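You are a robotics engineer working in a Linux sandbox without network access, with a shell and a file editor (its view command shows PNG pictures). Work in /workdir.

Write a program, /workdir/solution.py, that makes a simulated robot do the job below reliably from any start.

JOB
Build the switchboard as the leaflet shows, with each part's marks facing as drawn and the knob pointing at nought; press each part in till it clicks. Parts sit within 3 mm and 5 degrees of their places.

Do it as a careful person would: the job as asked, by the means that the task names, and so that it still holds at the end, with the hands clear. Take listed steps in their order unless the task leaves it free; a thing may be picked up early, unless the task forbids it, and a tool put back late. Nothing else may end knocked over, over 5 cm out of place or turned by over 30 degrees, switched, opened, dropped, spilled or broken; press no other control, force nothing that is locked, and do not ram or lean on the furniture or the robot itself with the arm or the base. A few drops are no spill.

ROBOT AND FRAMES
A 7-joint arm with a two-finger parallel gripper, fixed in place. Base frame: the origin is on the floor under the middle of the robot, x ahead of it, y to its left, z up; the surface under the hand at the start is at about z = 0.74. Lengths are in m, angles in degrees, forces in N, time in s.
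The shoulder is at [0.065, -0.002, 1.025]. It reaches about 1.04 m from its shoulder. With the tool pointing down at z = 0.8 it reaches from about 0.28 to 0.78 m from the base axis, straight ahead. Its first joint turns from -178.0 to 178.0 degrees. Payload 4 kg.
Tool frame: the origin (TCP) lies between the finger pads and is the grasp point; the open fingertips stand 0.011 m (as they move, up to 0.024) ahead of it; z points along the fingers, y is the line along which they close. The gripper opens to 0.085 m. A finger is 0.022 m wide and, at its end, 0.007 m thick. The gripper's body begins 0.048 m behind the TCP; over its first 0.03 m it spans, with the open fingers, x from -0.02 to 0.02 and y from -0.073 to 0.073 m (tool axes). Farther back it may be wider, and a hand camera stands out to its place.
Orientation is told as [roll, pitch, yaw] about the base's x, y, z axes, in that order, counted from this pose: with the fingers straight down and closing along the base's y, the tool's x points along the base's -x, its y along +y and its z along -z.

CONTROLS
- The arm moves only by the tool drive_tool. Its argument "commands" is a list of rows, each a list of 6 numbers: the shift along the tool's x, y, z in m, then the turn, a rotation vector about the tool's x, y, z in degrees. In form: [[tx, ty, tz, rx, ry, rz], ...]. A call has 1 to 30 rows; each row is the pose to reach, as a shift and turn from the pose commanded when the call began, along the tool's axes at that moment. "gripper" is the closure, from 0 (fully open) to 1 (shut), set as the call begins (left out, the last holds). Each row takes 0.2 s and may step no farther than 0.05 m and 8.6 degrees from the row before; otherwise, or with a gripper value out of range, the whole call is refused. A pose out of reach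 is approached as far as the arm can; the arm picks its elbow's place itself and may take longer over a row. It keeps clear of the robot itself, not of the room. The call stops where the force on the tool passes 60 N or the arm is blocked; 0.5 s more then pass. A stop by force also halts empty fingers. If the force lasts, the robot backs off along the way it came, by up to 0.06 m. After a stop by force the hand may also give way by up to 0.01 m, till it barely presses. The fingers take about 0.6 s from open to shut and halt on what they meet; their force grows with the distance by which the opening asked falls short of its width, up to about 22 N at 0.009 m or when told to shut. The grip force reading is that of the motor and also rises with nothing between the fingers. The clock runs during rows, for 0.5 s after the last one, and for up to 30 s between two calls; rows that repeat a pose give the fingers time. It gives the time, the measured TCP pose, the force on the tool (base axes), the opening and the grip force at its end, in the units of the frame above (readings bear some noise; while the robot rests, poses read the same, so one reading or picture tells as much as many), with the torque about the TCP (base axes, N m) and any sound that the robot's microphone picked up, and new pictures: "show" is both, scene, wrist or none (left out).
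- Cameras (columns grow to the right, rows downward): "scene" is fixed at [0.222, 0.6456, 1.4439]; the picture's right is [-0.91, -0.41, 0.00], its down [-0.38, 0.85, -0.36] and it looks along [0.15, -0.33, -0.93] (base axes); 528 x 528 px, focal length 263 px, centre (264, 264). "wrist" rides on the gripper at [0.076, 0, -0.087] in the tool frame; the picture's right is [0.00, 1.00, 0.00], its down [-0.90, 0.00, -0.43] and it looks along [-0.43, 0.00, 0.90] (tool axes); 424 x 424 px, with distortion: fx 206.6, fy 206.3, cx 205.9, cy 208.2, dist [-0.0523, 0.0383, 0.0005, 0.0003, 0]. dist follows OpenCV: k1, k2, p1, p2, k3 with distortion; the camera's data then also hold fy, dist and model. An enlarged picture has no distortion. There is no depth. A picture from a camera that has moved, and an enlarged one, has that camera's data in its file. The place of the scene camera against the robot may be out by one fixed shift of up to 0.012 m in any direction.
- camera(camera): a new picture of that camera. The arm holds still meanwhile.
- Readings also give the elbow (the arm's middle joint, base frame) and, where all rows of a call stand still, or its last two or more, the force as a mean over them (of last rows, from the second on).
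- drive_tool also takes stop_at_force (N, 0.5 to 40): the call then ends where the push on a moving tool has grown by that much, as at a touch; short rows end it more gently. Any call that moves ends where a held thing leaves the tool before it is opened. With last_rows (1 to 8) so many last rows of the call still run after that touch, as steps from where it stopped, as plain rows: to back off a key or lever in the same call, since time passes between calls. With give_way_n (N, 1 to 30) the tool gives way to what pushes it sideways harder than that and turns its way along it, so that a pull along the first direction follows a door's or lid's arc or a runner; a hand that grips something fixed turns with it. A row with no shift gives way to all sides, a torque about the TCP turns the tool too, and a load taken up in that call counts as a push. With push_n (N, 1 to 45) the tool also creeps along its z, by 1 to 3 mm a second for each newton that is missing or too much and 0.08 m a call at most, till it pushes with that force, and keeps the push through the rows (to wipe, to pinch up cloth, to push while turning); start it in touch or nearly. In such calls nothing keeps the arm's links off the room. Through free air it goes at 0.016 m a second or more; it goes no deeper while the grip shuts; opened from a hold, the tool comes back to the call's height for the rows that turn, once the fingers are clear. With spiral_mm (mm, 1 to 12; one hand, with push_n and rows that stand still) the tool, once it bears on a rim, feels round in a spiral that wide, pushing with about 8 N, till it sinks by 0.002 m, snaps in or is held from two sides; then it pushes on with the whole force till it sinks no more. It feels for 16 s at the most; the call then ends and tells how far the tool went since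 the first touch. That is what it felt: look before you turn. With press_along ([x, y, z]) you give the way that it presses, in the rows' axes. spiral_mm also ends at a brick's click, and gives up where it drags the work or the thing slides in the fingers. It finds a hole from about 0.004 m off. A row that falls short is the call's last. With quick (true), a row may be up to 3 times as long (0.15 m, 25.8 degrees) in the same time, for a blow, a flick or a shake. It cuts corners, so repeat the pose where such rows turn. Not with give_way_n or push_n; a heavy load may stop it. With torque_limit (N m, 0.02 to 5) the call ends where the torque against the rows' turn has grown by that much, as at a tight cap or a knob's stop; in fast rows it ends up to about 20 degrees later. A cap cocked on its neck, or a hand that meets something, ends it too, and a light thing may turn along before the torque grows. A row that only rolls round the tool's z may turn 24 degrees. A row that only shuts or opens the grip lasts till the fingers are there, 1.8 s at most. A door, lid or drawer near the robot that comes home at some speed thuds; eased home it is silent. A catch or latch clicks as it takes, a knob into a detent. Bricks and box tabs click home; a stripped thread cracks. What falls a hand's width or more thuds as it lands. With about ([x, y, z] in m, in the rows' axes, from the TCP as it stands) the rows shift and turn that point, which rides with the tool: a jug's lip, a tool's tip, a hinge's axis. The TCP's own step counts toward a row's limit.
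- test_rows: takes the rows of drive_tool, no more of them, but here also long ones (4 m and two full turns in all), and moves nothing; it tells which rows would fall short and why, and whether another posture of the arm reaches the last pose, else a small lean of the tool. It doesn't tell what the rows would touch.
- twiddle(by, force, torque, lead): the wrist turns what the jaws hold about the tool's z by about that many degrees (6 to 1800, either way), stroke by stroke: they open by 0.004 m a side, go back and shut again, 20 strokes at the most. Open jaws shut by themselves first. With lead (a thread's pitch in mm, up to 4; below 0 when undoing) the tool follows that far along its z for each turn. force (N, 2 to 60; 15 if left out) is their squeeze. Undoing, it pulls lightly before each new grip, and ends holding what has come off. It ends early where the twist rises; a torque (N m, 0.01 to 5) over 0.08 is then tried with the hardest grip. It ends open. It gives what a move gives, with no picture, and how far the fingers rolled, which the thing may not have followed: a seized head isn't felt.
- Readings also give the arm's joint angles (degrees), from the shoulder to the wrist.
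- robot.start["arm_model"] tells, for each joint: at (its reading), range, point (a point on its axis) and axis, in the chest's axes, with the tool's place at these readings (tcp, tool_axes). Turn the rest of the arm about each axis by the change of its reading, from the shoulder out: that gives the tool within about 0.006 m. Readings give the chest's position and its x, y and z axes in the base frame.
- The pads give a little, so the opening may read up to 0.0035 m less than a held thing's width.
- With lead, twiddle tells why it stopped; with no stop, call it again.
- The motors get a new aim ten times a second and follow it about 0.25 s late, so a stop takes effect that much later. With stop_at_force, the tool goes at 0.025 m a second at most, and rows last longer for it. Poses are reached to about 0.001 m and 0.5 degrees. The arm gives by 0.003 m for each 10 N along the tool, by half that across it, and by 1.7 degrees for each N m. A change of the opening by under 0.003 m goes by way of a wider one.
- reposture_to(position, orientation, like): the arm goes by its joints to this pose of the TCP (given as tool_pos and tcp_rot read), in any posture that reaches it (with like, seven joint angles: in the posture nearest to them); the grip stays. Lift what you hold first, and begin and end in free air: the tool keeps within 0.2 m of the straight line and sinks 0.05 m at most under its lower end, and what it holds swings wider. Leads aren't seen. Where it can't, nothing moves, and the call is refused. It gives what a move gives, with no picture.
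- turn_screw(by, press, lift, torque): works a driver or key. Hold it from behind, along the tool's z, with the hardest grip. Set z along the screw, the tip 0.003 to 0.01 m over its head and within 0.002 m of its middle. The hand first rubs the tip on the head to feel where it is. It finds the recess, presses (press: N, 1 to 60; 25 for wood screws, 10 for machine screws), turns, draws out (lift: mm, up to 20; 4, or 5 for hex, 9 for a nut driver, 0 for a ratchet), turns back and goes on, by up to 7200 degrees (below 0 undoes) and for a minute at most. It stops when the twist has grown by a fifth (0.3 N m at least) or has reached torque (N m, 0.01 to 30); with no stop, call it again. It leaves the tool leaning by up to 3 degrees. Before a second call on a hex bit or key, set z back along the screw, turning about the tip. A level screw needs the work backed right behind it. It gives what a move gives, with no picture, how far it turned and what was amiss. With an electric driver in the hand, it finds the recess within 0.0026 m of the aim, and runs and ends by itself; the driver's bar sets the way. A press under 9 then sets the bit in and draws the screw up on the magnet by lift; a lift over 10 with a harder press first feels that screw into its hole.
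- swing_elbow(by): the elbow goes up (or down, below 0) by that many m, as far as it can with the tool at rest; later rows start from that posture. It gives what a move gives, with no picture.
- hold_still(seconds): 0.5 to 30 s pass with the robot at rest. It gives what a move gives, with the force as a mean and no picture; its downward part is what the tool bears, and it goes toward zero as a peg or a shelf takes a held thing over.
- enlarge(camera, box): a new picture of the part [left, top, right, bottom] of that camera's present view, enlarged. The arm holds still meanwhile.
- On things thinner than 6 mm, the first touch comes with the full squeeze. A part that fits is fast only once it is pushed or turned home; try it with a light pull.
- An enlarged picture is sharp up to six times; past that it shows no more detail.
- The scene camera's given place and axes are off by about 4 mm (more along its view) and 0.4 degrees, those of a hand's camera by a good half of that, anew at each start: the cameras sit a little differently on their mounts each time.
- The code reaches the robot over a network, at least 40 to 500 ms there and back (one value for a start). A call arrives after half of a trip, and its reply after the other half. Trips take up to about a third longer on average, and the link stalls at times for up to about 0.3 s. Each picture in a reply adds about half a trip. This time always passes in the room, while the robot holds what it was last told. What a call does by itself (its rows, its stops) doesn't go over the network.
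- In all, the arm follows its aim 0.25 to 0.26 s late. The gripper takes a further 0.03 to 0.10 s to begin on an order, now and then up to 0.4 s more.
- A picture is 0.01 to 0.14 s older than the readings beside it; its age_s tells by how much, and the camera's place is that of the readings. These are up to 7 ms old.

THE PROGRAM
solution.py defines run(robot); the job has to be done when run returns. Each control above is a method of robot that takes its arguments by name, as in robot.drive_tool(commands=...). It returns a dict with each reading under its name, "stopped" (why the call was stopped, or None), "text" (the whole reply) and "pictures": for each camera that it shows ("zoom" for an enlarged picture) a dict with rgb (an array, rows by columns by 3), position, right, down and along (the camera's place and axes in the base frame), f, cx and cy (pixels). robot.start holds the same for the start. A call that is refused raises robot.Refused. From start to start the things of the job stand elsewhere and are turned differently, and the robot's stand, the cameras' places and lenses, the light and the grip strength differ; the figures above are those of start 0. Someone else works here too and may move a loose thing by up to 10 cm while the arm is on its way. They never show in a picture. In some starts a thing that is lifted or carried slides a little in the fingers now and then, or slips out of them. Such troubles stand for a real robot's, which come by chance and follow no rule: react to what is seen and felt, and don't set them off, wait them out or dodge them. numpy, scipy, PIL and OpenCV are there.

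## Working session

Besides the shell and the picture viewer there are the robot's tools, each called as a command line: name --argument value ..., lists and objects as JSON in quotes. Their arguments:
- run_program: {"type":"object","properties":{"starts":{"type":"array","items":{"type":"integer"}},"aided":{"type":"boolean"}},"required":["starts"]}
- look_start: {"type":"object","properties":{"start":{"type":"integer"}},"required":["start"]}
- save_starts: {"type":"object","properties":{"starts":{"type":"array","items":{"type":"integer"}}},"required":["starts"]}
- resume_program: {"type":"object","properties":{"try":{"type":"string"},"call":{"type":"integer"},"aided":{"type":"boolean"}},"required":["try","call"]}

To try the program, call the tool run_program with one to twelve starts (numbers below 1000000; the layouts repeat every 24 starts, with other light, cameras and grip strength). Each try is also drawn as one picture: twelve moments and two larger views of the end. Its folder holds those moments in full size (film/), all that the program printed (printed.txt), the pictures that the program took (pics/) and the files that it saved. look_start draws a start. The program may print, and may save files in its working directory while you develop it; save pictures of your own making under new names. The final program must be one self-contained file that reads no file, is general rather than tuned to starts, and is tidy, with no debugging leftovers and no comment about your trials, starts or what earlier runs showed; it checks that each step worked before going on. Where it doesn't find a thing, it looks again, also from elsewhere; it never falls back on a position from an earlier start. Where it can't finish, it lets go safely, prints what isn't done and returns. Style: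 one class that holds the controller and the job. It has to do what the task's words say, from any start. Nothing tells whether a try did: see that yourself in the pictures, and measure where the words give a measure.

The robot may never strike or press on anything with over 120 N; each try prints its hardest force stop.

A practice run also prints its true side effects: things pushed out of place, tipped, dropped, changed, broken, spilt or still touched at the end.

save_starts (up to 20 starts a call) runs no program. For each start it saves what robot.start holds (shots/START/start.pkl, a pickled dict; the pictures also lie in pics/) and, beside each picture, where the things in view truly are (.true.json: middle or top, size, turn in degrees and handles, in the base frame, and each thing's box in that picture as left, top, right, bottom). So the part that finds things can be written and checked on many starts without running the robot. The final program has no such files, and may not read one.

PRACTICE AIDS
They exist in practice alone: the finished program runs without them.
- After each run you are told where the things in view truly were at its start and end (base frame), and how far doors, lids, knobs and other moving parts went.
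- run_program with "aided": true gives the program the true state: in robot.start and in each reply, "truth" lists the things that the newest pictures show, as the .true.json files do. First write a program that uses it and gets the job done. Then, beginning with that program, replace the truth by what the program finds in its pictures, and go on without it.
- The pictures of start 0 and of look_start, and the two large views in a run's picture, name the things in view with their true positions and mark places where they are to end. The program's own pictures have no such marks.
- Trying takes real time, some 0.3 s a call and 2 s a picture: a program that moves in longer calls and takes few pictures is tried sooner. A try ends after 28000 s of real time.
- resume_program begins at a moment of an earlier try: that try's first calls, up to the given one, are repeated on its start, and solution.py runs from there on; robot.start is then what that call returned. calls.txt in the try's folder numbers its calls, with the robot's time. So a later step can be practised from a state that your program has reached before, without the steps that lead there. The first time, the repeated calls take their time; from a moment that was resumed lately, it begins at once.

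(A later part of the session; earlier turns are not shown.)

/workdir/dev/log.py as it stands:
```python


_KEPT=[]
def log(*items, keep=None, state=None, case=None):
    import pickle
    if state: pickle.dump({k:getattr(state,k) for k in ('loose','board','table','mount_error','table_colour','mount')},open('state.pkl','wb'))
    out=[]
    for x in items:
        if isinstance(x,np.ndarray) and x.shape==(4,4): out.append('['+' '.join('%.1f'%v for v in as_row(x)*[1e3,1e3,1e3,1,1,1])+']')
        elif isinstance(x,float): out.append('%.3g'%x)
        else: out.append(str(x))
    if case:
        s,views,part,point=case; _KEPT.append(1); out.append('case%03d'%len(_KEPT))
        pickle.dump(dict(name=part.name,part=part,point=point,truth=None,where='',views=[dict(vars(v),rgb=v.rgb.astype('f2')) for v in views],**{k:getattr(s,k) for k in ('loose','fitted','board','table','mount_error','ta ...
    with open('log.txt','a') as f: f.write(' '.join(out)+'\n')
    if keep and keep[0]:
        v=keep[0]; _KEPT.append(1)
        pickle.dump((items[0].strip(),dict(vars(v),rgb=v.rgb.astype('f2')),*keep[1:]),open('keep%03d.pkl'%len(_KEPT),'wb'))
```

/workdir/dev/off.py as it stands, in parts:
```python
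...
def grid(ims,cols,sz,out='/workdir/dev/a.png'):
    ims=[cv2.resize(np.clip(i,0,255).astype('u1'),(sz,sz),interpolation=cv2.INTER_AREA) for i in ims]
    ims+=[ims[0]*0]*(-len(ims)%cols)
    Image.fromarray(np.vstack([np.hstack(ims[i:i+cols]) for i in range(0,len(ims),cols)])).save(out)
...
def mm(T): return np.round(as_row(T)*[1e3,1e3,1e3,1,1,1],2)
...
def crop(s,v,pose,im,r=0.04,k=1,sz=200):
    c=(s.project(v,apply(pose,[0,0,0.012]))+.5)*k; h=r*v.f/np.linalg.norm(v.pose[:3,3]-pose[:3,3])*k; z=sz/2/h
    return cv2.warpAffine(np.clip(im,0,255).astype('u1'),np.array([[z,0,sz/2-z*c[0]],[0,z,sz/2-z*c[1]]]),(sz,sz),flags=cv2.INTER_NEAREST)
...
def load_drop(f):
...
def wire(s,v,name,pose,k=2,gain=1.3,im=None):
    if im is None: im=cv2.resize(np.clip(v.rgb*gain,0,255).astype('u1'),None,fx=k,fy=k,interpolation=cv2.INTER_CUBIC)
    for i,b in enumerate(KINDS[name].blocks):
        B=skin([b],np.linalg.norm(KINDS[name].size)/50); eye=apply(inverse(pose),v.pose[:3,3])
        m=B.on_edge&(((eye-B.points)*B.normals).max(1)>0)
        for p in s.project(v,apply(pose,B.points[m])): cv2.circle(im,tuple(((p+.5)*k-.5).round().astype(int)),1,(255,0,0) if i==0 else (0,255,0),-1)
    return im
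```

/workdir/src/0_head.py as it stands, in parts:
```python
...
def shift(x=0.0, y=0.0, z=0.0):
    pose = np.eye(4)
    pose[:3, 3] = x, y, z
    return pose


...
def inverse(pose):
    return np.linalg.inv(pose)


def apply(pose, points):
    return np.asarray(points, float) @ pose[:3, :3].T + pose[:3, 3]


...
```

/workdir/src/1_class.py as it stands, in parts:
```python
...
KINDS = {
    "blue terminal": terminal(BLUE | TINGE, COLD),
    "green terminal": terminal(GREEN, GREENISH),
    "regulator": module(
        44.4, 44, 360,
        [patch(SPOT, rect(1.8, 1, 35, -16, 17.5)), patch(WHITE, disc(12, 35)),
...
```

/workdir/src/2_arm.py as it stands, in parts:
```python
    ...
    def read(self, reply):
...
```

```bash
cd /workdir && python3 dev/ls.py runs/028_start72 runs/028_start73 | grep -v "LOST\|RESCUE" | cut -c1-150
```

```text
== runs/028_start72
box [562.0 421.0 740.0 0.0 0.0 -45.0
  weak [('blue t', 0.64)] 19
   blue terminal 14 | INJECTED blue terminal seat
   blue terminal 14 | MISS stopped in row 3: the held thing left the tool; the commanded pose is now the measured one 0.001 0.001 0.094 -0.100 0.300 0
   blue terminal 14 | EXAMINE blue terminal 0.703 [50.2 -1.3 6.6 0.3 7.6 179.4] case004
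   green terminal 2 | INJECTED green terminal over
   green terminal 2 | EXAMINE green terminal 0.76 [-36.7 26.8 6.8 -5.2 -1.3 -150.9] case011
 stage [  0.77 -13.3   -2.76 -11.68] frame 0 0.0285
   frame 482 1 | INJECTED frame seat
   frame 520 0.692 | pre [-0.5 -2.1 0.0 0.0 0.0 0.4] 0.273
   frame 520 0.692 | EXAMINE frame 0.919 [2.5 1.0 36.1 -3.6 -2.6 179.7] case021
   frame 520 0.692 | down [0.9 -0.4 -4.5 -0.5 -0.0 -0.2]
   regulator 642 0. | INJECTED regulator seat
   regulator 642 0. | EXAMINE regulator 1 [22.4 35.7 24.5 -3.1 -2.9 -89.7] case028
 stage [  0.74 -23.2   -3.15  -7.35] socket 0 0.0444
   rocker 903 0.98 | INJECTED rocker seat
   rocker 903 0.98 | EXAMINE rocker 0.832 [-14.0 38.7 58.4 -0.4 -69.1 -1.8] case041
 stage [ 0.72 -2.76 -0.19 -4.  ] rocker 0 0.022
 stage [  0.82  42.27  21.52 -23.68] usb 0 0.022
 stage [  0.79   2.87   0.8  -15.98] bell push 0 0.022
   fuse carrier 1.5 | INJECTED fuse carrier seat
   fuse carrier 1.5 | EXAMINE fuse carrier 1.03 [-80.3 -34.0 53.7 29.7 5.5 -0.4] case072
   knob 1.68e+03 1 | INJECTED knob seat
   knob 1.68e+03 1 | EXAMINE knob 1.32 [22.7 38.6 58.4 4.1 -0.7 -19.0] case079
 stage [  0.79   7.89   2.2  -15.85] cover 0 0.032
   cover 1.86e+03 0 | INJECTED cover seat
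   cover 1.9e+03 0. | pre [-0.5 0.2 0.0 0.0 0.0 0.0] 0.57
   cover 1.9e+03 0. | DONE
  picks 28 spirals 2
== runs/028_start73
box [644.9 -50.8 739.7 -0.0 -0.0 -90.2
  weak [('blue t', 0.57)] 19
   green terminal 1 | INJECTED green terminal seat
   green terminal 1 | BACK
   green terminal 1 | down [-0.7 0.5 8.7 0.1 -0.0 -0.0]
   frame 222 0.83 | grip [-0.6 -0.1 1.0 0.1 0.1 0.2] -0.0202
 stage [  0.73 -11.62  -1.61  -7.84] frame 0 0.0285
    stage [  6.14   | MISS stopped in row 1: the held thing left the tool; the commanded pose is now the measured one -0.005 0.001 0.039 -0.092 -0.100
 stage [  0.73 -10.74  -1.49  -7.86] frame 0 0.0285
    stage [  5.62   | INJECTED frame over
   frame 310 1 | INJECTED frame over
   frame 343 0.925 | pre [-1.6 0.3 0.0 0.0 0.0 0.0] 0.333
   frame 343 0.925 | EXAMINE frame 0.945 [-3.3 -1.0 44.0 1.9 -3.9 179.6] case017
   frame 343 0.925 | CAUGHT stopped in row 9: the held thing left the tool; the commanded pose is now the measured one ['snap']
   socket 484 1 | INJECTED socket over
   socket 484 1 | EXAMINE socket 1.06 [-66.9 37.5 39.5 11.1 4.7 -179.4] case026
 stage [  0.79   8.8    3.06 -19.76] socket 0 0.0446
   socket 652 1 | MISS stopped in row 2: the held thing left the tool; the commanded pose is now the measured one -0.307 -0.084 -0.000 0.104 0.061 -
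   rocker 705 0.855 | hand [0.0 -0.3 -0.3 0.0 -0.0 -3.4] 0.672
   usb 881 0.87 | INJECTED usb over
   usb 881 0.87 | EXAMINE usb 0.693 [14.0 -38.9 25.1 6.8 -4.7 -177.9] case049
 stage [  0.72 -26.39  -1.78  -3.58] fuse carrier 0 0.014
    stage [-12.82   | MISS stopped in row 5: the held thing left the tool; the commanded pose is now the measured one 0.001 0.001 -0.001 0.094 -0.000 
 stage [  0.73 -26.12  -3.52  -7.18] fuse carrier 0 0.014
   fuse carrier 1.1 | INJECTED fuse carrier over
   fuse carrier 1.1 | EXAMINE fuse carrier 1.1 [-78.2 -37.8 56.8 -18.1 -3.8 0.2] case068
   fuse carrier 1.2 | touch [-0.1 -0.1 -4.9 -0.4 0.4 -0.0] ['snap']
   knob 1.32e+03 0. | INJECTED knob over
   knob 1.32e+03 0. | MISS stopped in row 2: the held thing left the tool; the commanded pose is now the measured one -0.001 0.000 0.022 -0.100 -0.000
   knob 1.32e+03 0. | EXAMINE knob 1.01 [26.8 40.2 62.5 16.9 14.2 79.2] case075
 stage [ 0.72 19.65  1.35 -3.77] cover 0 0.032
    stage [-17.28   | down [0.1 -0.8 3.7 -0.2 0.5 0.0]
   cover 1.48e+03 0 | INJECTED cover over
   cover 1.51e+03 0 | DONE
  picks 29 spirals 3
```

```bash
cd /workdir && cat > dev/vc.py <<'E'
"""show examine cases: python3 dev/vc.py run/caseNNN.pkl ..."""
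exec(open('dev/off.py').read())
ims=[]
for f in sys.argv[1:]:
    s,d,V,t=load_drop(f); p=d['part']; c=apply(p.pose,[0,0,KINDS[p.name].size[2]/2]); r=0.2 if KINDS[p.name].size[0]>.1 else 0.06
    print(f,p.name,round(p.score,2),mm(inverse(s.board)@p.pose),'axes',(inverse(s.board)@p.pose)[:3,:3].T.round(2).tolist())
    row=[crop(s,v,shift(*c-[0,0,.012]),wire(s,v,p.name,p.pose),r,2,350) for v in V[:4]]
    ims+=row+[row[0]*0]*(4-len(row))
grid(ims,4,350)
E
python3 dev/vc.py runs/028_start74/case027.pkl runs/028_start75/case079.pkl runs/028_start75/case024.pkl; grep -n "down \[0.1 -0.5 20.9" -B8 runs/028_start75/log.txt | cut -c1-140; head -c 1500 runs/028_start75/calls.txt
```

```text
runs/028_start74/case027.pkl rocker 0.53 [-40.32  33.41  23.98 -69.9   58.6  -69.12] axes [[0.11, -0.99, 0.06], [0.11, -0.04, -0.99], [0.99, 0.12, 0.1]]
runs/028_start75/case079.pkl rocker 0.31 [-31.85  12.96  46.6   -9.17  85.4  146.5 ] axes [[-0.98, 0.1, -0.18], [-0.21, -0.48, 0.85], [-0.0, 0.87, 0.49]]
runs/028_start75/case024.pkl socket 0.37 [-52.34  12.94  52.74 -60.33  -3.24  -8.09] axes [[0.99, -0.09, 0.11], [0.14, 0.49, -0.86], [0.02, 0.87, 0.49]]
99-  EXAMINE socket 0.366 [-51.5 11.6 51.8 -45.3 -52.6 -90.7] case056
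100-  round
101-  EXAMINE socket 0.364 [-51.9 12.8 51.8 -44.5 -50.2 -86.4] case058
102-  round
103-  EXAMINE socket 0.353 [-53.4 11.7 51.6 -48.0 -49.6 -85.7] case060
104- stage [ -4.48   0.81   0.78  -5.71  -1.99 -19.9 ] socket 0 0.0446
105-  pre [-0.1 -0.0 0.0 0.0 0.0 -0.0] 1
106-  grip [-0.3 -0.0 0.2 -0.1 0.0 -0.0] 0.0005
107:  down [0.1 -0.5 20.9 -0.1 0.2 -0.2]
1 3.8 s drive_tool
2 13.3 s reposture_to
3 13.4 s enlarge
4 17.9 s drive_tool
5 19.0 s reposture_to
6 19.1 s enlarge
7 21.0 s drive_tool
8 22.2 s reposture_to
9 22.3 s enlarge
10 25.3 s drive_tool
11 26.9 s reposture_to
12 27.0 s enlarge
13 29.3 s drive_tool
14 31.4 s reposture_to
15 31.5 s enlarge
16 36.1 s drive_tool
17 38.0 s reposture_to
18 38.1 s enlarge
19 44.7 s drive_tool
20 46.9 s drive_tool
21 49.4 s reposture_to
22 49.5 s enlarge
23 53.4 s drive_tool
24 54.7 s reposture_to
25 54.8 s enlarge
26 61.1 s drive_tool
27 62.1 s reposture_to
28 62.2 s enlarge
29 66.7 s drive_tool
30 67.6 s reposture_to
31 67.6 s enlarge
32 72.3 s drive_tool
33 73.2 s reposture_to
34 73.2 s enlarge
35 78.5 s drive_tool
36 79.3 s reposture_to
37 79.4 s enlarge
38 84.9 s drive_tool
39 85.7 s reposture_to
40 85.8 s enlarge
41 93.7 s drive_tool
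42 94.6 s reposture_to
43 94.7 s enlarge
44 100.7 s drive_tool
45 101.5 s reposture_to
46 101.6 s enlarge
47 108.0 s drive_tool
48 108.8 s reposture_to
49 108.8 s enlarge
50 113.4 s drive_tool
51 114.3 s reposture_to
52 114.3 s enlarge
53 119.6 s drive_tool
54 120.5 s reposture_to
55 120.5 s enlarge
56 125.2 s drive_tool
57 126.3 s reposture_to
58 126.4 s enlarge
59 135.5 s drive_tool
60 136.3 s reposture_to
61 136.3 s enlarge
62 140.2 s drive_tool
63 142.4 s reposture_to
64 143.6 s drive_tool
65 143.6 s enlarge
66 145.7 s reposture_to
67 145.7 s enlarge
68 147.1 s drive_tool
69 148.3 s drive_tool
70 152.5 s drive_tool
71 154.6 s reposture_to
72 154.6 s 
```

View /workdir/dev/a.png

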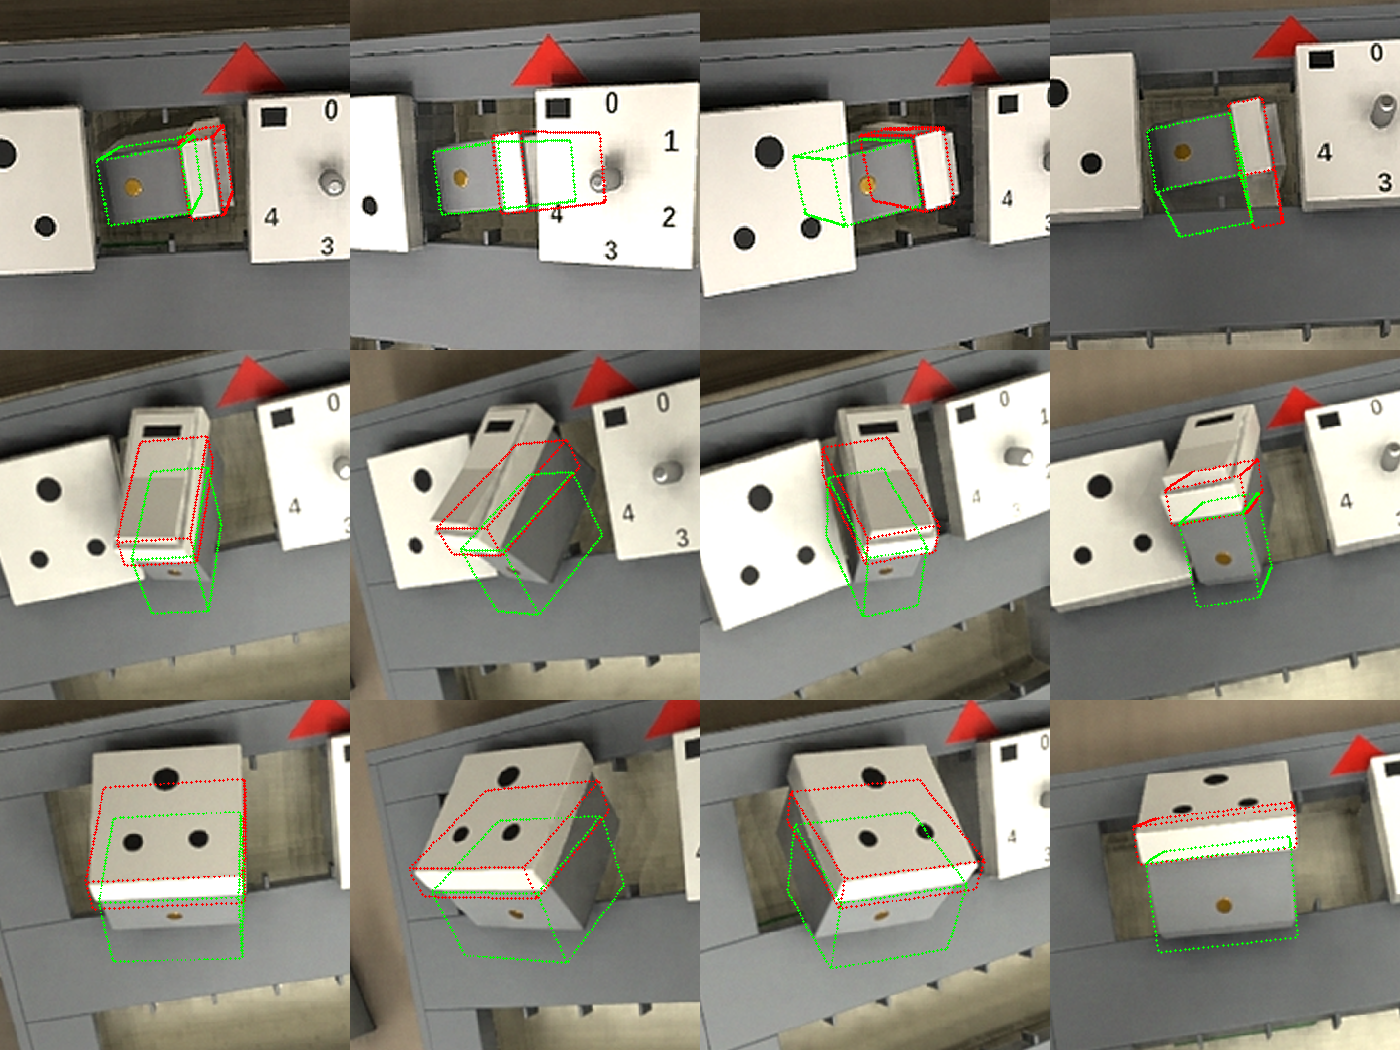

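```bash
cd /workdir && ls && ls src dev && wc -l src/* && cat dev/build.sh
```

```text
__pycache__
dev
pics
runs
shots
solution.py
src
start0
dev:
R.pkl
a.png
b.png
build.sh
cal.py
e1.py
e2.py
e3.py
e4.py
e_drop.py
e_hand.py
e_inject.py
g.py
geo.py
inject.json
leaflet.png
lib.py
located.pkl
log.py
ls.py
m0.png
m1.png
m10.npy
mm.py
mont.py
off.py
p.py
sol_022.py
sol_023.py
src_023
src_027
sub.py
summ.py
summ2.py
t.py
t10.py
t11.py
t12.py
t13.py
t14.py
t15.py
t16.py
t17.py
t18.py
t19.py
t2.py
t20.py
t21.py
t22.py
t23.py
t3.py
t4.py
t5.py
t6.py
t7.py
t8.py
t9.py
vc.py
x.py

src:
0_head.py
1_class.py
2_arm.py
3_cam.py
4_fit.py
5_find.py
5b_fallen.py
6_plan.py
7_job.py
  149 src/0_head.py
  233 src/1_class.py
  172 src/2_arm.py
  145 src/3_cam.py
   73 src/4_fit.py
  139 src/5_find.py
  156 src/5b_fallen.py
  188 src/6_plan.py
  280 src/7_job.py
 1535 total
cd /workdir; cat src/*.py dev/log.py $1 > solution.py; python3 -m py_compile solution.py
```

```bash
cd /workdir && cat src/0_head.py src/1_class.py
```

```text
"""Builds the switchboard of the leaflet: terminals, grid frame, modules, carrier, knob, cover.

Poses are 4x4 matrices in the base frame.  A part's own frame has its origin in the middle of
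its foot, z up and y toward the edge that the leaflet draws at the top.
"""
from contextlib import suppress
from functools import lru_cache
from itertools import islice, product
from types import SimpleNamespace

import cv2
import numpy as np
from scipy.ndimage import map_coordinates
from scipy.optimize import least_squares
from scipy.spatial.transform import Rotation

MM = 0.001
TOOL_DOWN = np.diag([-1.0, 1.0, -1.0, 1.0])


def shift(x=0.0, y=0.0, z=0.0):
    pose = np.eye(4)
    pose[:3, 3] = x, y, z
    return pose


def turn(x=0.0, y=0.0, z=0.0):
    """The turn by a rotation vector in degrees."""
    pose = np.eye(4)
    pose[:3, :3] = cv2.Rodrigues(np.radians([x, y, z]))[0]
    return pose


def as_row(pose):
    """A pose as its shift and its rotation vector in degrees."""
    return np.r_[pose[:3, 3], Rotation.from_matrix(pose[:3, :3]).as_rotvec(degrees=True)]


def from_row(row):
    return shift(*row[:3]) @ turn(*row[3:])


def inverse(pose):
    return np.linalg.inv(pose)


def apply(pose, points):
    return np.asarray(points, float) @ pose[:3, :3].T + pose[:3, 3]


def yaw_of(pose):
    return np.degrees(np.arctan2(pose[1, 0], pose[0, 0]))


def lean_of(tool):
    """How far a tool leans from pointing straight down, in degrees."""
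    return np.degrees(np.arccos(np.clip(-tool[2, 2], -1, 1)))


def wrap(angle, period=360.0):
    return (angle + period / 2) % period - period / 2


def rect(half_x, half_y, z, x=0.0, y=0.0):
    """The corners of a level rectangle, anticlockwise; sizes are given in mm."""
    return MM * np.array([[x + half_x, y + half_y, z], [x - half_x, y + half_y, z],
                          [x - half_x, y - half_y, z], [x + half_x, y - half_y, z]])


def disc(radius, z, x=0.0, y=0.0):
    angle = np.arange(24) * np.pi / 12
    return MM * np.c_[x + radius * np.cos(angle), y + radius * np.sin(angle), np.full(24, z)]


def spread(outline, count):
    """Points spaced evenly round an outline, and the number of the side that each is on."""
    closed = np.vstack([outline, outline[:1]])
    run = np.r_[0, np.cumsum(np.linalg.norm(np.diff(closed, axis=0), axis=1))]
    at = (np.arange(count) + 0.5) / count * run[-1]
    return np.transpose([np.interp(at, run, axis) for axis in closed.T]), np.searchsorted(run, at) - 1


def block(colours, half_x, half_y, low, top, x=0.0, y=0.0, rounded=False):
    """A piece of a body, as a box or an upright cylinder (mm); one without colours is only in the way."""
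    return SimpleNamespace(colours=colours, middle=MM * np.array([x, y, (low + top) / 2]),
                           half=MM * np.array([half_x, half_y, (top - low) / 2]), rounded=rounded)


def corners(blocks):
    signs = np.array(list(product((-1, 1), repeat=3)))
    return np.vstack([piece.middle + signs * piece.half for piece in blocks])


def gap_to_blocks(blocks, points):
    """How far points lie outside of all these blocks; below 0 within one."""
    gaps = []
    for piece in blocks:
        offset = abs(points - piece.middle)
        if piece.rounded:
            offset[:, :2] = np.hypot(*offset.T[:2])[:, None] * [1, 0]
        beyond = offset - piece.half
        gaps.append(np.linalg.norm(beyond.clip(0), axis=1) + beyond.max(axis=1).clip(None, 0))
    return np.min(gaps, axis=0)


def skin(blocks, pitch):
    """Points on the faces and edges of a body, with their normals, extents and colours.

    A point on an edge has the normals of both its faces and the way along the edge.
    """
    found = []
    for piece in blocks:
        counts = np.ceil(2 * piece.half / pitch)
        unit = np.array(list(product(*(np.r_[-1, (2 * np.arange(count) + 1) / count - 1, 1] for count in counts))))
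        normals = np.trunc(unit)
        sides = np.count_nonzero(normals, axis=1)
        places = np.array([unit, unit + 0.01 * (normals == 0) * (sides == 2)[:, None]])
        keep = (sides == 1) | (sides == 2)
        if piece.rounded:
            places[..., :2] *= np.sqrt(1 - places[..., 1::-1] ** 2 / 2)
            keep &= (sides == 1) | (normals[:, 2] != 0)
        points, ahead = piece.middle + places * piece.half
        for other, axis in product(blocks, np.eye(3)):
            if other is not piece:
                keep &= gap_to_blocks([other], points + MM * normals * (axis - 0.1)) > 0
        extent = np.where(normals, 1, 2 * piece.half / counts).prod(axis=1)
        found.append([item[keep] for item in (points, normals, ahead - points, extent, np.full(len(unit), piece.colours))])
    points, normals, along, extent, colours = (np.concatenate(item) for item in zip(*found))
    return SimpleNamespace(points=points, normals=normals, along=along, extent=extent, colours=colours,
                           on_edge=along.any(axis=1))


def patch(colours, *outlines, count=12, need=1.0):
    """Points of a part, of which a share is needed to show one of these colours."""
    points = np.vstack([spread(outline, count // len(outlines))[0] for outline in outlines])
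    return colours, points.astype(np.float32), need


def edge(outline, channel, depth=0.0, hole=False, count=48):
    """An outline, with walls that deep (mm), where the channel falls from the part outward."""
    points, side = spread(outline, count)
    along = (np.roll(outline, -1, axis=0) - outline)[side]
    along /= np.linalg.norm(along, axis=1, keepdims=True)
    keep = np.linalg.norm(points[:, None] - outline, axis=2).min(axis=1) > (len(outline) == 4) * MM
    outward = np.cross(along, [0, 0, -1 if hole else 1])
    return SimpleNamespace(points=points[keep], along=along[keep], outward=outward[keep],
                           channel=np.array(channel), depth=depth * MM)


# Colour labels, as bits; SPOT (a dark print on a bright face), TINGE (faintly blue) and GREY (a dull
# white) come on top of the others.  Then the mixes of red, green and blue in which edges are sought.
TABLE, WHITE, DARK, RED, ORANGE, YELLOW, GREEN, BLUE, BEIGE, SPOT, TINGE, GREY = (1 << i for i in range(12))
ANY = SPOT - 1
TABLE_TINT = np.array([1.12, 1.0, 0.85])
BRIGHT, DIM = (0.33, 0.34, 0.33), (-0.33, -0.34, -0.33)
WARM, COLD = (1.0, 0.0, -1.0), (-1.0, 0.0, 1.0)
GREENISH, REDDISH, BLUISH = (-1.5, 1.5, 0.0), (0.0, -0.5, -0.5), (-1.0, 0.0, 0.0)
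STEEL = (-2.2, 0.0, 2.2)


def kind(size, symmetry, hull, patches, edges, crisp=1.0):
    """A kind of part: its size in mm, the turn that leaves it alike, its body, how it looks from
    above and the share of its edges that can be made out from afar."""
    return SimpleNamespace(size=MM * np.array(size), symmetry=symmetry, hull=hull, patches=patches, edges=edges,
                           crisp=crisp, blocks=[piece for piece in hull if piece.colours],
                           colours=np.bitwise_or.reduce([piece.colours for piece in hull]))


def module(width, top, symmetry, face, marks):
    half = width / 2
    return kind((width, 44.6, top), symmetry,
                [block(WHITE | SPOT | RED | YELLOW | BLUE, half, 22.3, 25, 35),
                 block(DARK | GREY, half - 1.5, 20, 0, 25), block(0, 8.5, 10, 30, top)],
                [patch(WHITE, rect(half - 1.3, 21, 35), count=20, need=0.8),
                 patch(ANY - WHITE, rect(half + 6, 28.5, 35), count=20, need=0.7), *face],
                [edge(rect(half, 22.4, 35), BRIGHT, 8.2, count=64), *marks])


def terminal(colour, channel):
    return kind((48, 14, 16), 180, [block(colour, 24, 7, 0, 10), block(YELLOW | ORANGE, 21.7, 4.8, 10, 16)],
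                [patch(YELLOW | ORANGE, rect(20, 3.6, 16), count=20, need=0.6),
                 patch(colour, rect(23, 6, 10), count=24, need=0.4),
                 patch(ANY & ~(YELLOW | ORANGE | colour), rect(30, 13, 6), count=20, need=0.7)],
                [edge(rect(24, 7, 11), channel, 8), edge(rect(21.9, 4.85, 16.2), WARM, 5),
                 *(edge(disc(2.8, 16.6, 8.8 * screw), COLD, count=8) for screw in range(-2, 3))], 0.7)


def bars(colours, half_x, half_y, low, top, window_x, window_y):
    """The blocks of a plate with two windows."""
    outer, end = 37.5 + window_y, (half_x - window_x) / 2
    return [block(colours, window_x, 37.5 - window_y, low, top),
            *(block(colours, end, half_y, low, top, side * (half_x - end)) for side in (-1, 1)),
            *(block(colours, window_x, (half_y - outer) / 2, low, top, 0, side * (half_y + outer) / 2) for side in (-1, 1))]


def plate(half_x, half_y, top, rim, window, wall):
    """The edges of a plate with a rim that deep and two windows with walls that deep."""
    return [edge(rect(half_x, half_y, top), STEEL, rim, count=96),
            *(edge(rect(*window, top, 0, y), STEEL, wall, hole=True) for y in (-37.5, 37.5))]


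SOCKET_PINS = ((3.9, 0, 11.4), (2.7, -9.5, -9), (2.7, 9.5, -9))
KINDS = {
    "blue terminal": terminal(BLUE | TINGE, COLD),
    "green terminal": terminal(GREEN, GREENISH),
    "regulator": module(
        44.4, 44, 360,
        [patch(SPOT, rect(1.8, 1, 35, -16, 17.5)), patch(WHITE, disc(12, 35)),
         patch(WHITE, *(disc(1, 35, x, y) for x, y in ((16, 17.5), (-17.5, -16), (17.5, 16), (16, -17.5))))],
        [edge(rect(3.5, 2.5, 35.6, -15.5, 17.4), DIM, count=24)]),
    "socket": module(
        44.4, 35, 360,
        [*(patch(SPOT, disc(1.2, 35, x, y), count=6) for _, x, y in SOCKET_PINS),
         patch(WHITE, *(disc(1.5, 35, x, -y) for _, x, y in SOCKET_PINS))],
        [edge(disc(radius, 35.5, x, y), DIM, count=12) for radius, x, y in SOCKET_PINS]),
    "rocker": module(
        22, 39, 360, [patch(SPOT, rect(4, 0.8, 36.5, 0, 14.4)), patch(WHITE, rect(2, 11, 37, 0, -5))],
        [edge(rect(6, 2, 36.4, 0, 14.1), DIM, count=32)]),
    "usb": module(
        22, 35, 360, [patch(BLUE, rect(6, 1.8, 35, 0, -14.5)), patch(SPOT | BLUE, rect(2, 6, 35, 0, 4.5))],
        [edge(rect(8, 3.5, 35.6, 0, -14.5), BLUISH, count=24),
         edge(rect(3.5, 7.5, 35.5, 0, 4.5), DIM, count=24)]),
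    "bell push": module(
        22, 40, 180,
        [patch(YELLOW | ORANGE, disc(6, 40)), patch(WHITE, rect(6, 2, 35, 0, 17), rect(6, 2, 35, 0, -17))],
        [edge(disc(8.35, 39.4), WARM, 4.1, count=32)]),
    "indicator": module(
        22, 38, 180, [patch(RED, rect(6.5, 16, 37.5), count=20)],
        [edge(rect(8.45, 17.95, 37.1), REDDISH, 2.5)]),
    "fuse module": module(
        22, 35, 180,
        [patch(SPOT, rect(2.5, 11, 35), count=20, need=0.8),
         patch(WHITE, rect(6, 1.5, 35, 0, 17.5), rect(6, 1.5, 35, 0, -17.5))],
        [edge(rect(4.9, 13, 35.2), DIM, count=32)]),
    "fuse carrier": kind(
        (14, 30, 24), 180, [block(ORANGE, 7, 15, 14, 24), block(DARK | YELLOW, 4, 12.5, 0, 14)],
        [patch(ORANGE, rect(5.5, 13.5, 23), count=20), patch(ANY - ORANGE, rect(11, 19, 20), count=20, need=0.8)],
        [edge(rect(6.9, 14.7, 24.6), WARM, 9.8)]),
    "knob": kind(
        (30, 30, 16), 360, [block(DARK, 15, 15, 0, 16, rounded=True), block(WHITE, 1, 5, 16, 17, 0, 8.5)],
        [patch(DARK, disc(13, 16), count=20, need=0.9), patch(DARK, rect(6, 3, 16, 0, -5)),
         patch(WHITE, rect(0.3, 3.5, 16, 0, 8.5), count=8), patch(ANY - DARK, disc(21, 8), count=20, need=0.6)],
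        [edge(disc(14.55, 15.5), DIM, 16.3), edge(rect(1, 5, 17.2, 0, 8.5), BRIGHT, count=32)]),
    "frame": kind(
        (236, 152, 10), 360,
        [*bars(DARK | GREY, 118, 76, 0, 10, 89.5, 20.5), *(block(0, 69, 2, 0, 10, 0, y) for y in (-56, -19, 19, 56))],
        [patch(DARK, rect(111, 70, 10), count=32), patch(DARK, rect(85, 10, 10), count=16),
         patch(ANY - DARK, rect(78, 10, 10, 0, 37.5), rect(78, 10, 10, 0, -37.5), count=32, need=0.7),
         patch(ANY - DARK, rect(127, 85, 10), count=32), patch(RED, rect(3, 1.5, 10, 0, 65), count=8)],
        plate(118.2, 76.2, 9.6, 4, (89.3, 20.2), 9.6), 0.8),
    "cover": kind(
        (246, 163, 17), 180, [*bars(DARK, 123, 81.5, 0, 7, 91, 23.2), block(DARK | WHITE, 60, 6, 7, 17)],
        [patch(DARK, rect(115, 74, 7), count=32), patch(DARK, rect(82, 11, 7), count=16, need=0.6),
         patch(ANY - DARK, rect(80, 13, 7, 0, 37.5), rect(80, 13, 7, 0, -37.5), count=32),
         patch(ANY - DARK, rect(132, 90, 7), count=32), patch(DARK, rect(3, 1.5, 10, 0, 65), count=8),
         patch(DARK, rect(3, 1.5, 10, 0, -65), count=8)],
        [*plate(122.7, 81.4, 7, 1.5, (90.6, 23.1), 1.2), edge(rect(59.5, 5.8, 17), BRIGHT)]),
    "box": kind(
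        (236, 152, 45), 360,
        [block(BEIGE | TABLE | SPOT, 118, 76, 0, 4),
         *(block(ANY - YELLOW - ORANGE, 27.4, 10.4, 4, 7.7, x) for x in (-50, 50)),
         *(piece for side in (-1, 1) for piece in (
             block(ANY, 118, 1.8, 0, 45, 0, side * 74.2), block(ANY, 1.8, 76, 0, 45, side * 116.2),
             block(ANY, 10, 12, 0, 8, side * 127)))],
        [patch(WHITE | BEIGE, rect(116, 74, 45), count=32, need=0.6),
         patch(WHITE | BEIGE, rect(90, 30, 4), count=16, need=0.7),
         patch(TABLE, rect(128, 86, 40), count=32, need=0.7),
         patch(GREEN | SPOT | DARK, rect(26, 9, 7, -50), count=20, need=0.4),
         patch(BLUE | SPOT | DARK, rect(26, 9, 7, 50), count=20, need=0.4)],
        [edge(rect(118, 76, 44.8), BRIGHT, np.inf, count=96),
         *(edge(rect(27.4, 10.35, 7.7, x), BLUISH, 3.7) for x in (-50, 50))]),
}


def grip(width, low, top, x=0.0, y=0.0, across=0.0, tilt=None, short=0.0):
    """A way to pinch a part at (x, y), from its low to its top height (mm), along its y turned by
    "across".  With a tilt it serves to put the part in, leaning by that much at the most; the
    fingertips may then meet the board with the part so far short of its seat."""
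    return SimpleNamespace(width=width * MM, low=low * MM, top=top * MM, tilt=tilt, short=short * MM,
                           place=shift(x * MM, y * MM) @ turn(z=across))


def end_bar_grips(width, middle, thick):
    return [grip(width, 1.2, thick, x, y, 90) for x in (-middle, middle) for y in (-37.5, 37.5)]


GRIPS = {name: [grip(44.6, 16, 35, tilt=16, short=9.4), grip(part.size[0] / MM, 16, 35, across=90),
                grip(44.6, 16, 35)]
         for name, part in KINDS.items()}
GRIPS["blue terminal"] = GRIPS["green terminal"] = [
    grip(14, 5.8, 10, tilt=8), grip(48, 5.8, 10, across=90, tilt=4),
    grip(14, 1.5, 10), grip(48, 1.5, 10, across=90)]
GRIPS["fuse carrier"] = [grip(30, 8, 24, tilt=16, short=6), grip(30, 8, 24), grip(14, 8, 24, across=90)]
GRIPS["knob"] = [*(grip(30, 3, 16, across=angle, tilt=16) for angle in range(0, 180, 30)),
                 *(grip(30, 2, 16, across=angle) for angle in range(0, 180, 30))]
GRIPS["frame"] = [grip(42, 1.2, 10, tilt=24), *end_bar_grips(28.5, 103.75, 10)]
GRIPS["cover"] = [*(grip(12, 11, 17, x, tilt=12) for x in (0, -20, 20)), grip(12, 8, 17),
                  *end_bar_grips(32, 107, 7)]

# The leaflet's steps: each part with the place of its foot on the board and the height from which
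# it is lowered there (mm).  The board's x runs from the green seat to the blue one.
SLOT, UPPER, LOWER, SEATED = 22.5, 37.5, -37.5, 23.6
STEPS = [
    ("blue terminal", (50, 0, 4), 14), ("green terminal", (-50, 0, 4), 14),
    ("frame", (0, 0, 39), 54),
    *((name, (slot * SLOT, row, SEATED), 68) for name, slot, row in (
        ("regulator", 1, UPPER), ("socket", -3, UPPER), ("socket", 3, LOWER),
        ("rocker", -1.5, UPPER), ("rocker", -0.5, UPPER), ("rocker", 2.5, UPPER), ("rocker", 3.5, UPPER),
        ("rocker", 1.5, LOWER), ("usb", 0.5, LOWER), ("usb", -0.5, LOWER),
        ("bell push", -1.5, LOWER), ("indicator", -2.5, LOWER), ("fuse module", -3.5, LOWER))),
    ("fuse carrier", (-3.5 * SLOT, LOWER, SEATED + 21), 68), ("knob", (SLOT, UPPER, SEATED + 35), 76),
    ("cover", (0, 0, 49), 82)]

# How high over the table the plates lie when they are loose on the box.
ON_BOX = {"frame": 0.045, "cover": 0.05}

# The gripper's reach ahead of the TCP and its closure, both by its opening.
TIP = (MM * np.array([21, 34, 47, 60, 85]), MM * np.array([24, 23, 21.4, 19, 11]))
CLOSURE = (MM * np.array([0, 21.4, 34.4, 47.3, 60.4, 85.3]), (1, 0.75, 0.6, 0.45, 0.3, 0))
WRIST = [block(0, 53, 46, -150, -76, -6), block(0, 35, 27, -130, -72, 70), block(0, 72, 56, -310, -150, 16)]


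def gripper(opening):
    """The fingers and the palm as blocks in the tool frame."""
    tip, gap = np.interp(opening, *TIP) / MM, opening / MM / 2
    return [block(0, 20, 73, -78, -48),
            *(block(0, half, thick / 2, tip - end, tip - begin, 0, side * (gap + thick / 2)) for side in (-1, 1)
              for begin, end, half, thick in ((0, 18, 11, 7.5), (18, 38, 11, 15), (38, 62, 20, 30)))]


@lru_cache(maxsize=None)
def hand_points(opening):
    """Points on the hand and wrist in the tool frame, closest together at the fingertips."""
    pieces = gripper(opening) + WRIST
    return np.vstack([corners(pieces), *(skin([piece], 5.5 * MM - 0.12 * piece.middle[2]).points for piece in pieces)])


# Skews (degrees) and offsets (mm) for grips on parts that stand awkwardly.
AWKWARD = ((0, 0), (0, 8), (0, -8), (20, 0), (-20, 0), (35, 0), (-35, 0), (35, 8), (-35, 8), (35, -8), (-35, -8))

# The ways a part can be left, by how far it is tipped (degrees): upright, so that it rights itself,
# on a side, on an end, upside down.
RESTS = ((0, turn()), *((abs(angle), turn(x=angle)) for angle in (20, -20, 90, -90, 180)),
         (90, turn(y=90)), (90, turn(y=-90)))

ELBOW = (18, 141)
JOINT_ROOM = np.array([170, 120, 120, 145, 150, 112, 165])
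SIGHT = np.radians(8)

# Heights over the table: of the fingertips on their way and before a grasp, and of a carried part.
TRAVEL, POISED, CARRIED = 0.125, 0.052, 0.085

# For a fallen part: how far the tool may lean (degrees), and from how far it comes along its own axis.
LEAN, RUN_UP = 62, 0.045

# On the board's axes: the table's half length, near and far edge; half the leaflet's width and its
# foot; and where the camera looks to see all of the table.
BENCH, LEAFLET = (0.64, -0.39, 0.42), (0.3, 0.245)
SURVEY = ((-0.14, -0.24), (-0.42, -0.24), (-0.48, 0), (-0.42, 0.22), (-0.22, 0), (-0.14, 0.2),
          (0.14, 0.2), (0.22, 0), (0.42, 0.22), (0.48, 0), (0.42, -0.24), (0.14, -0.24))


class Stuck(Exception):
    """The job cannot go on."""


class Switchboard:
    def __init__(self, robot):
        self.robot = robot
        self.sounds = []
        self.shut = False
        self.read(robot.start)
        self.aim = self.tool
        self.load_arm_model(robot.start)
        self.mount = inverse(self.tool) @ self.camera_pose(robot.start["pictures"]["wrist"])
        self.mount_error = np.eye(4)
        self.table_colour = None
        self.table = 0.74
        self.board = None
        self.random = np.random.default_rng(0)
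        self.loose = []
        self.fitted = []
```

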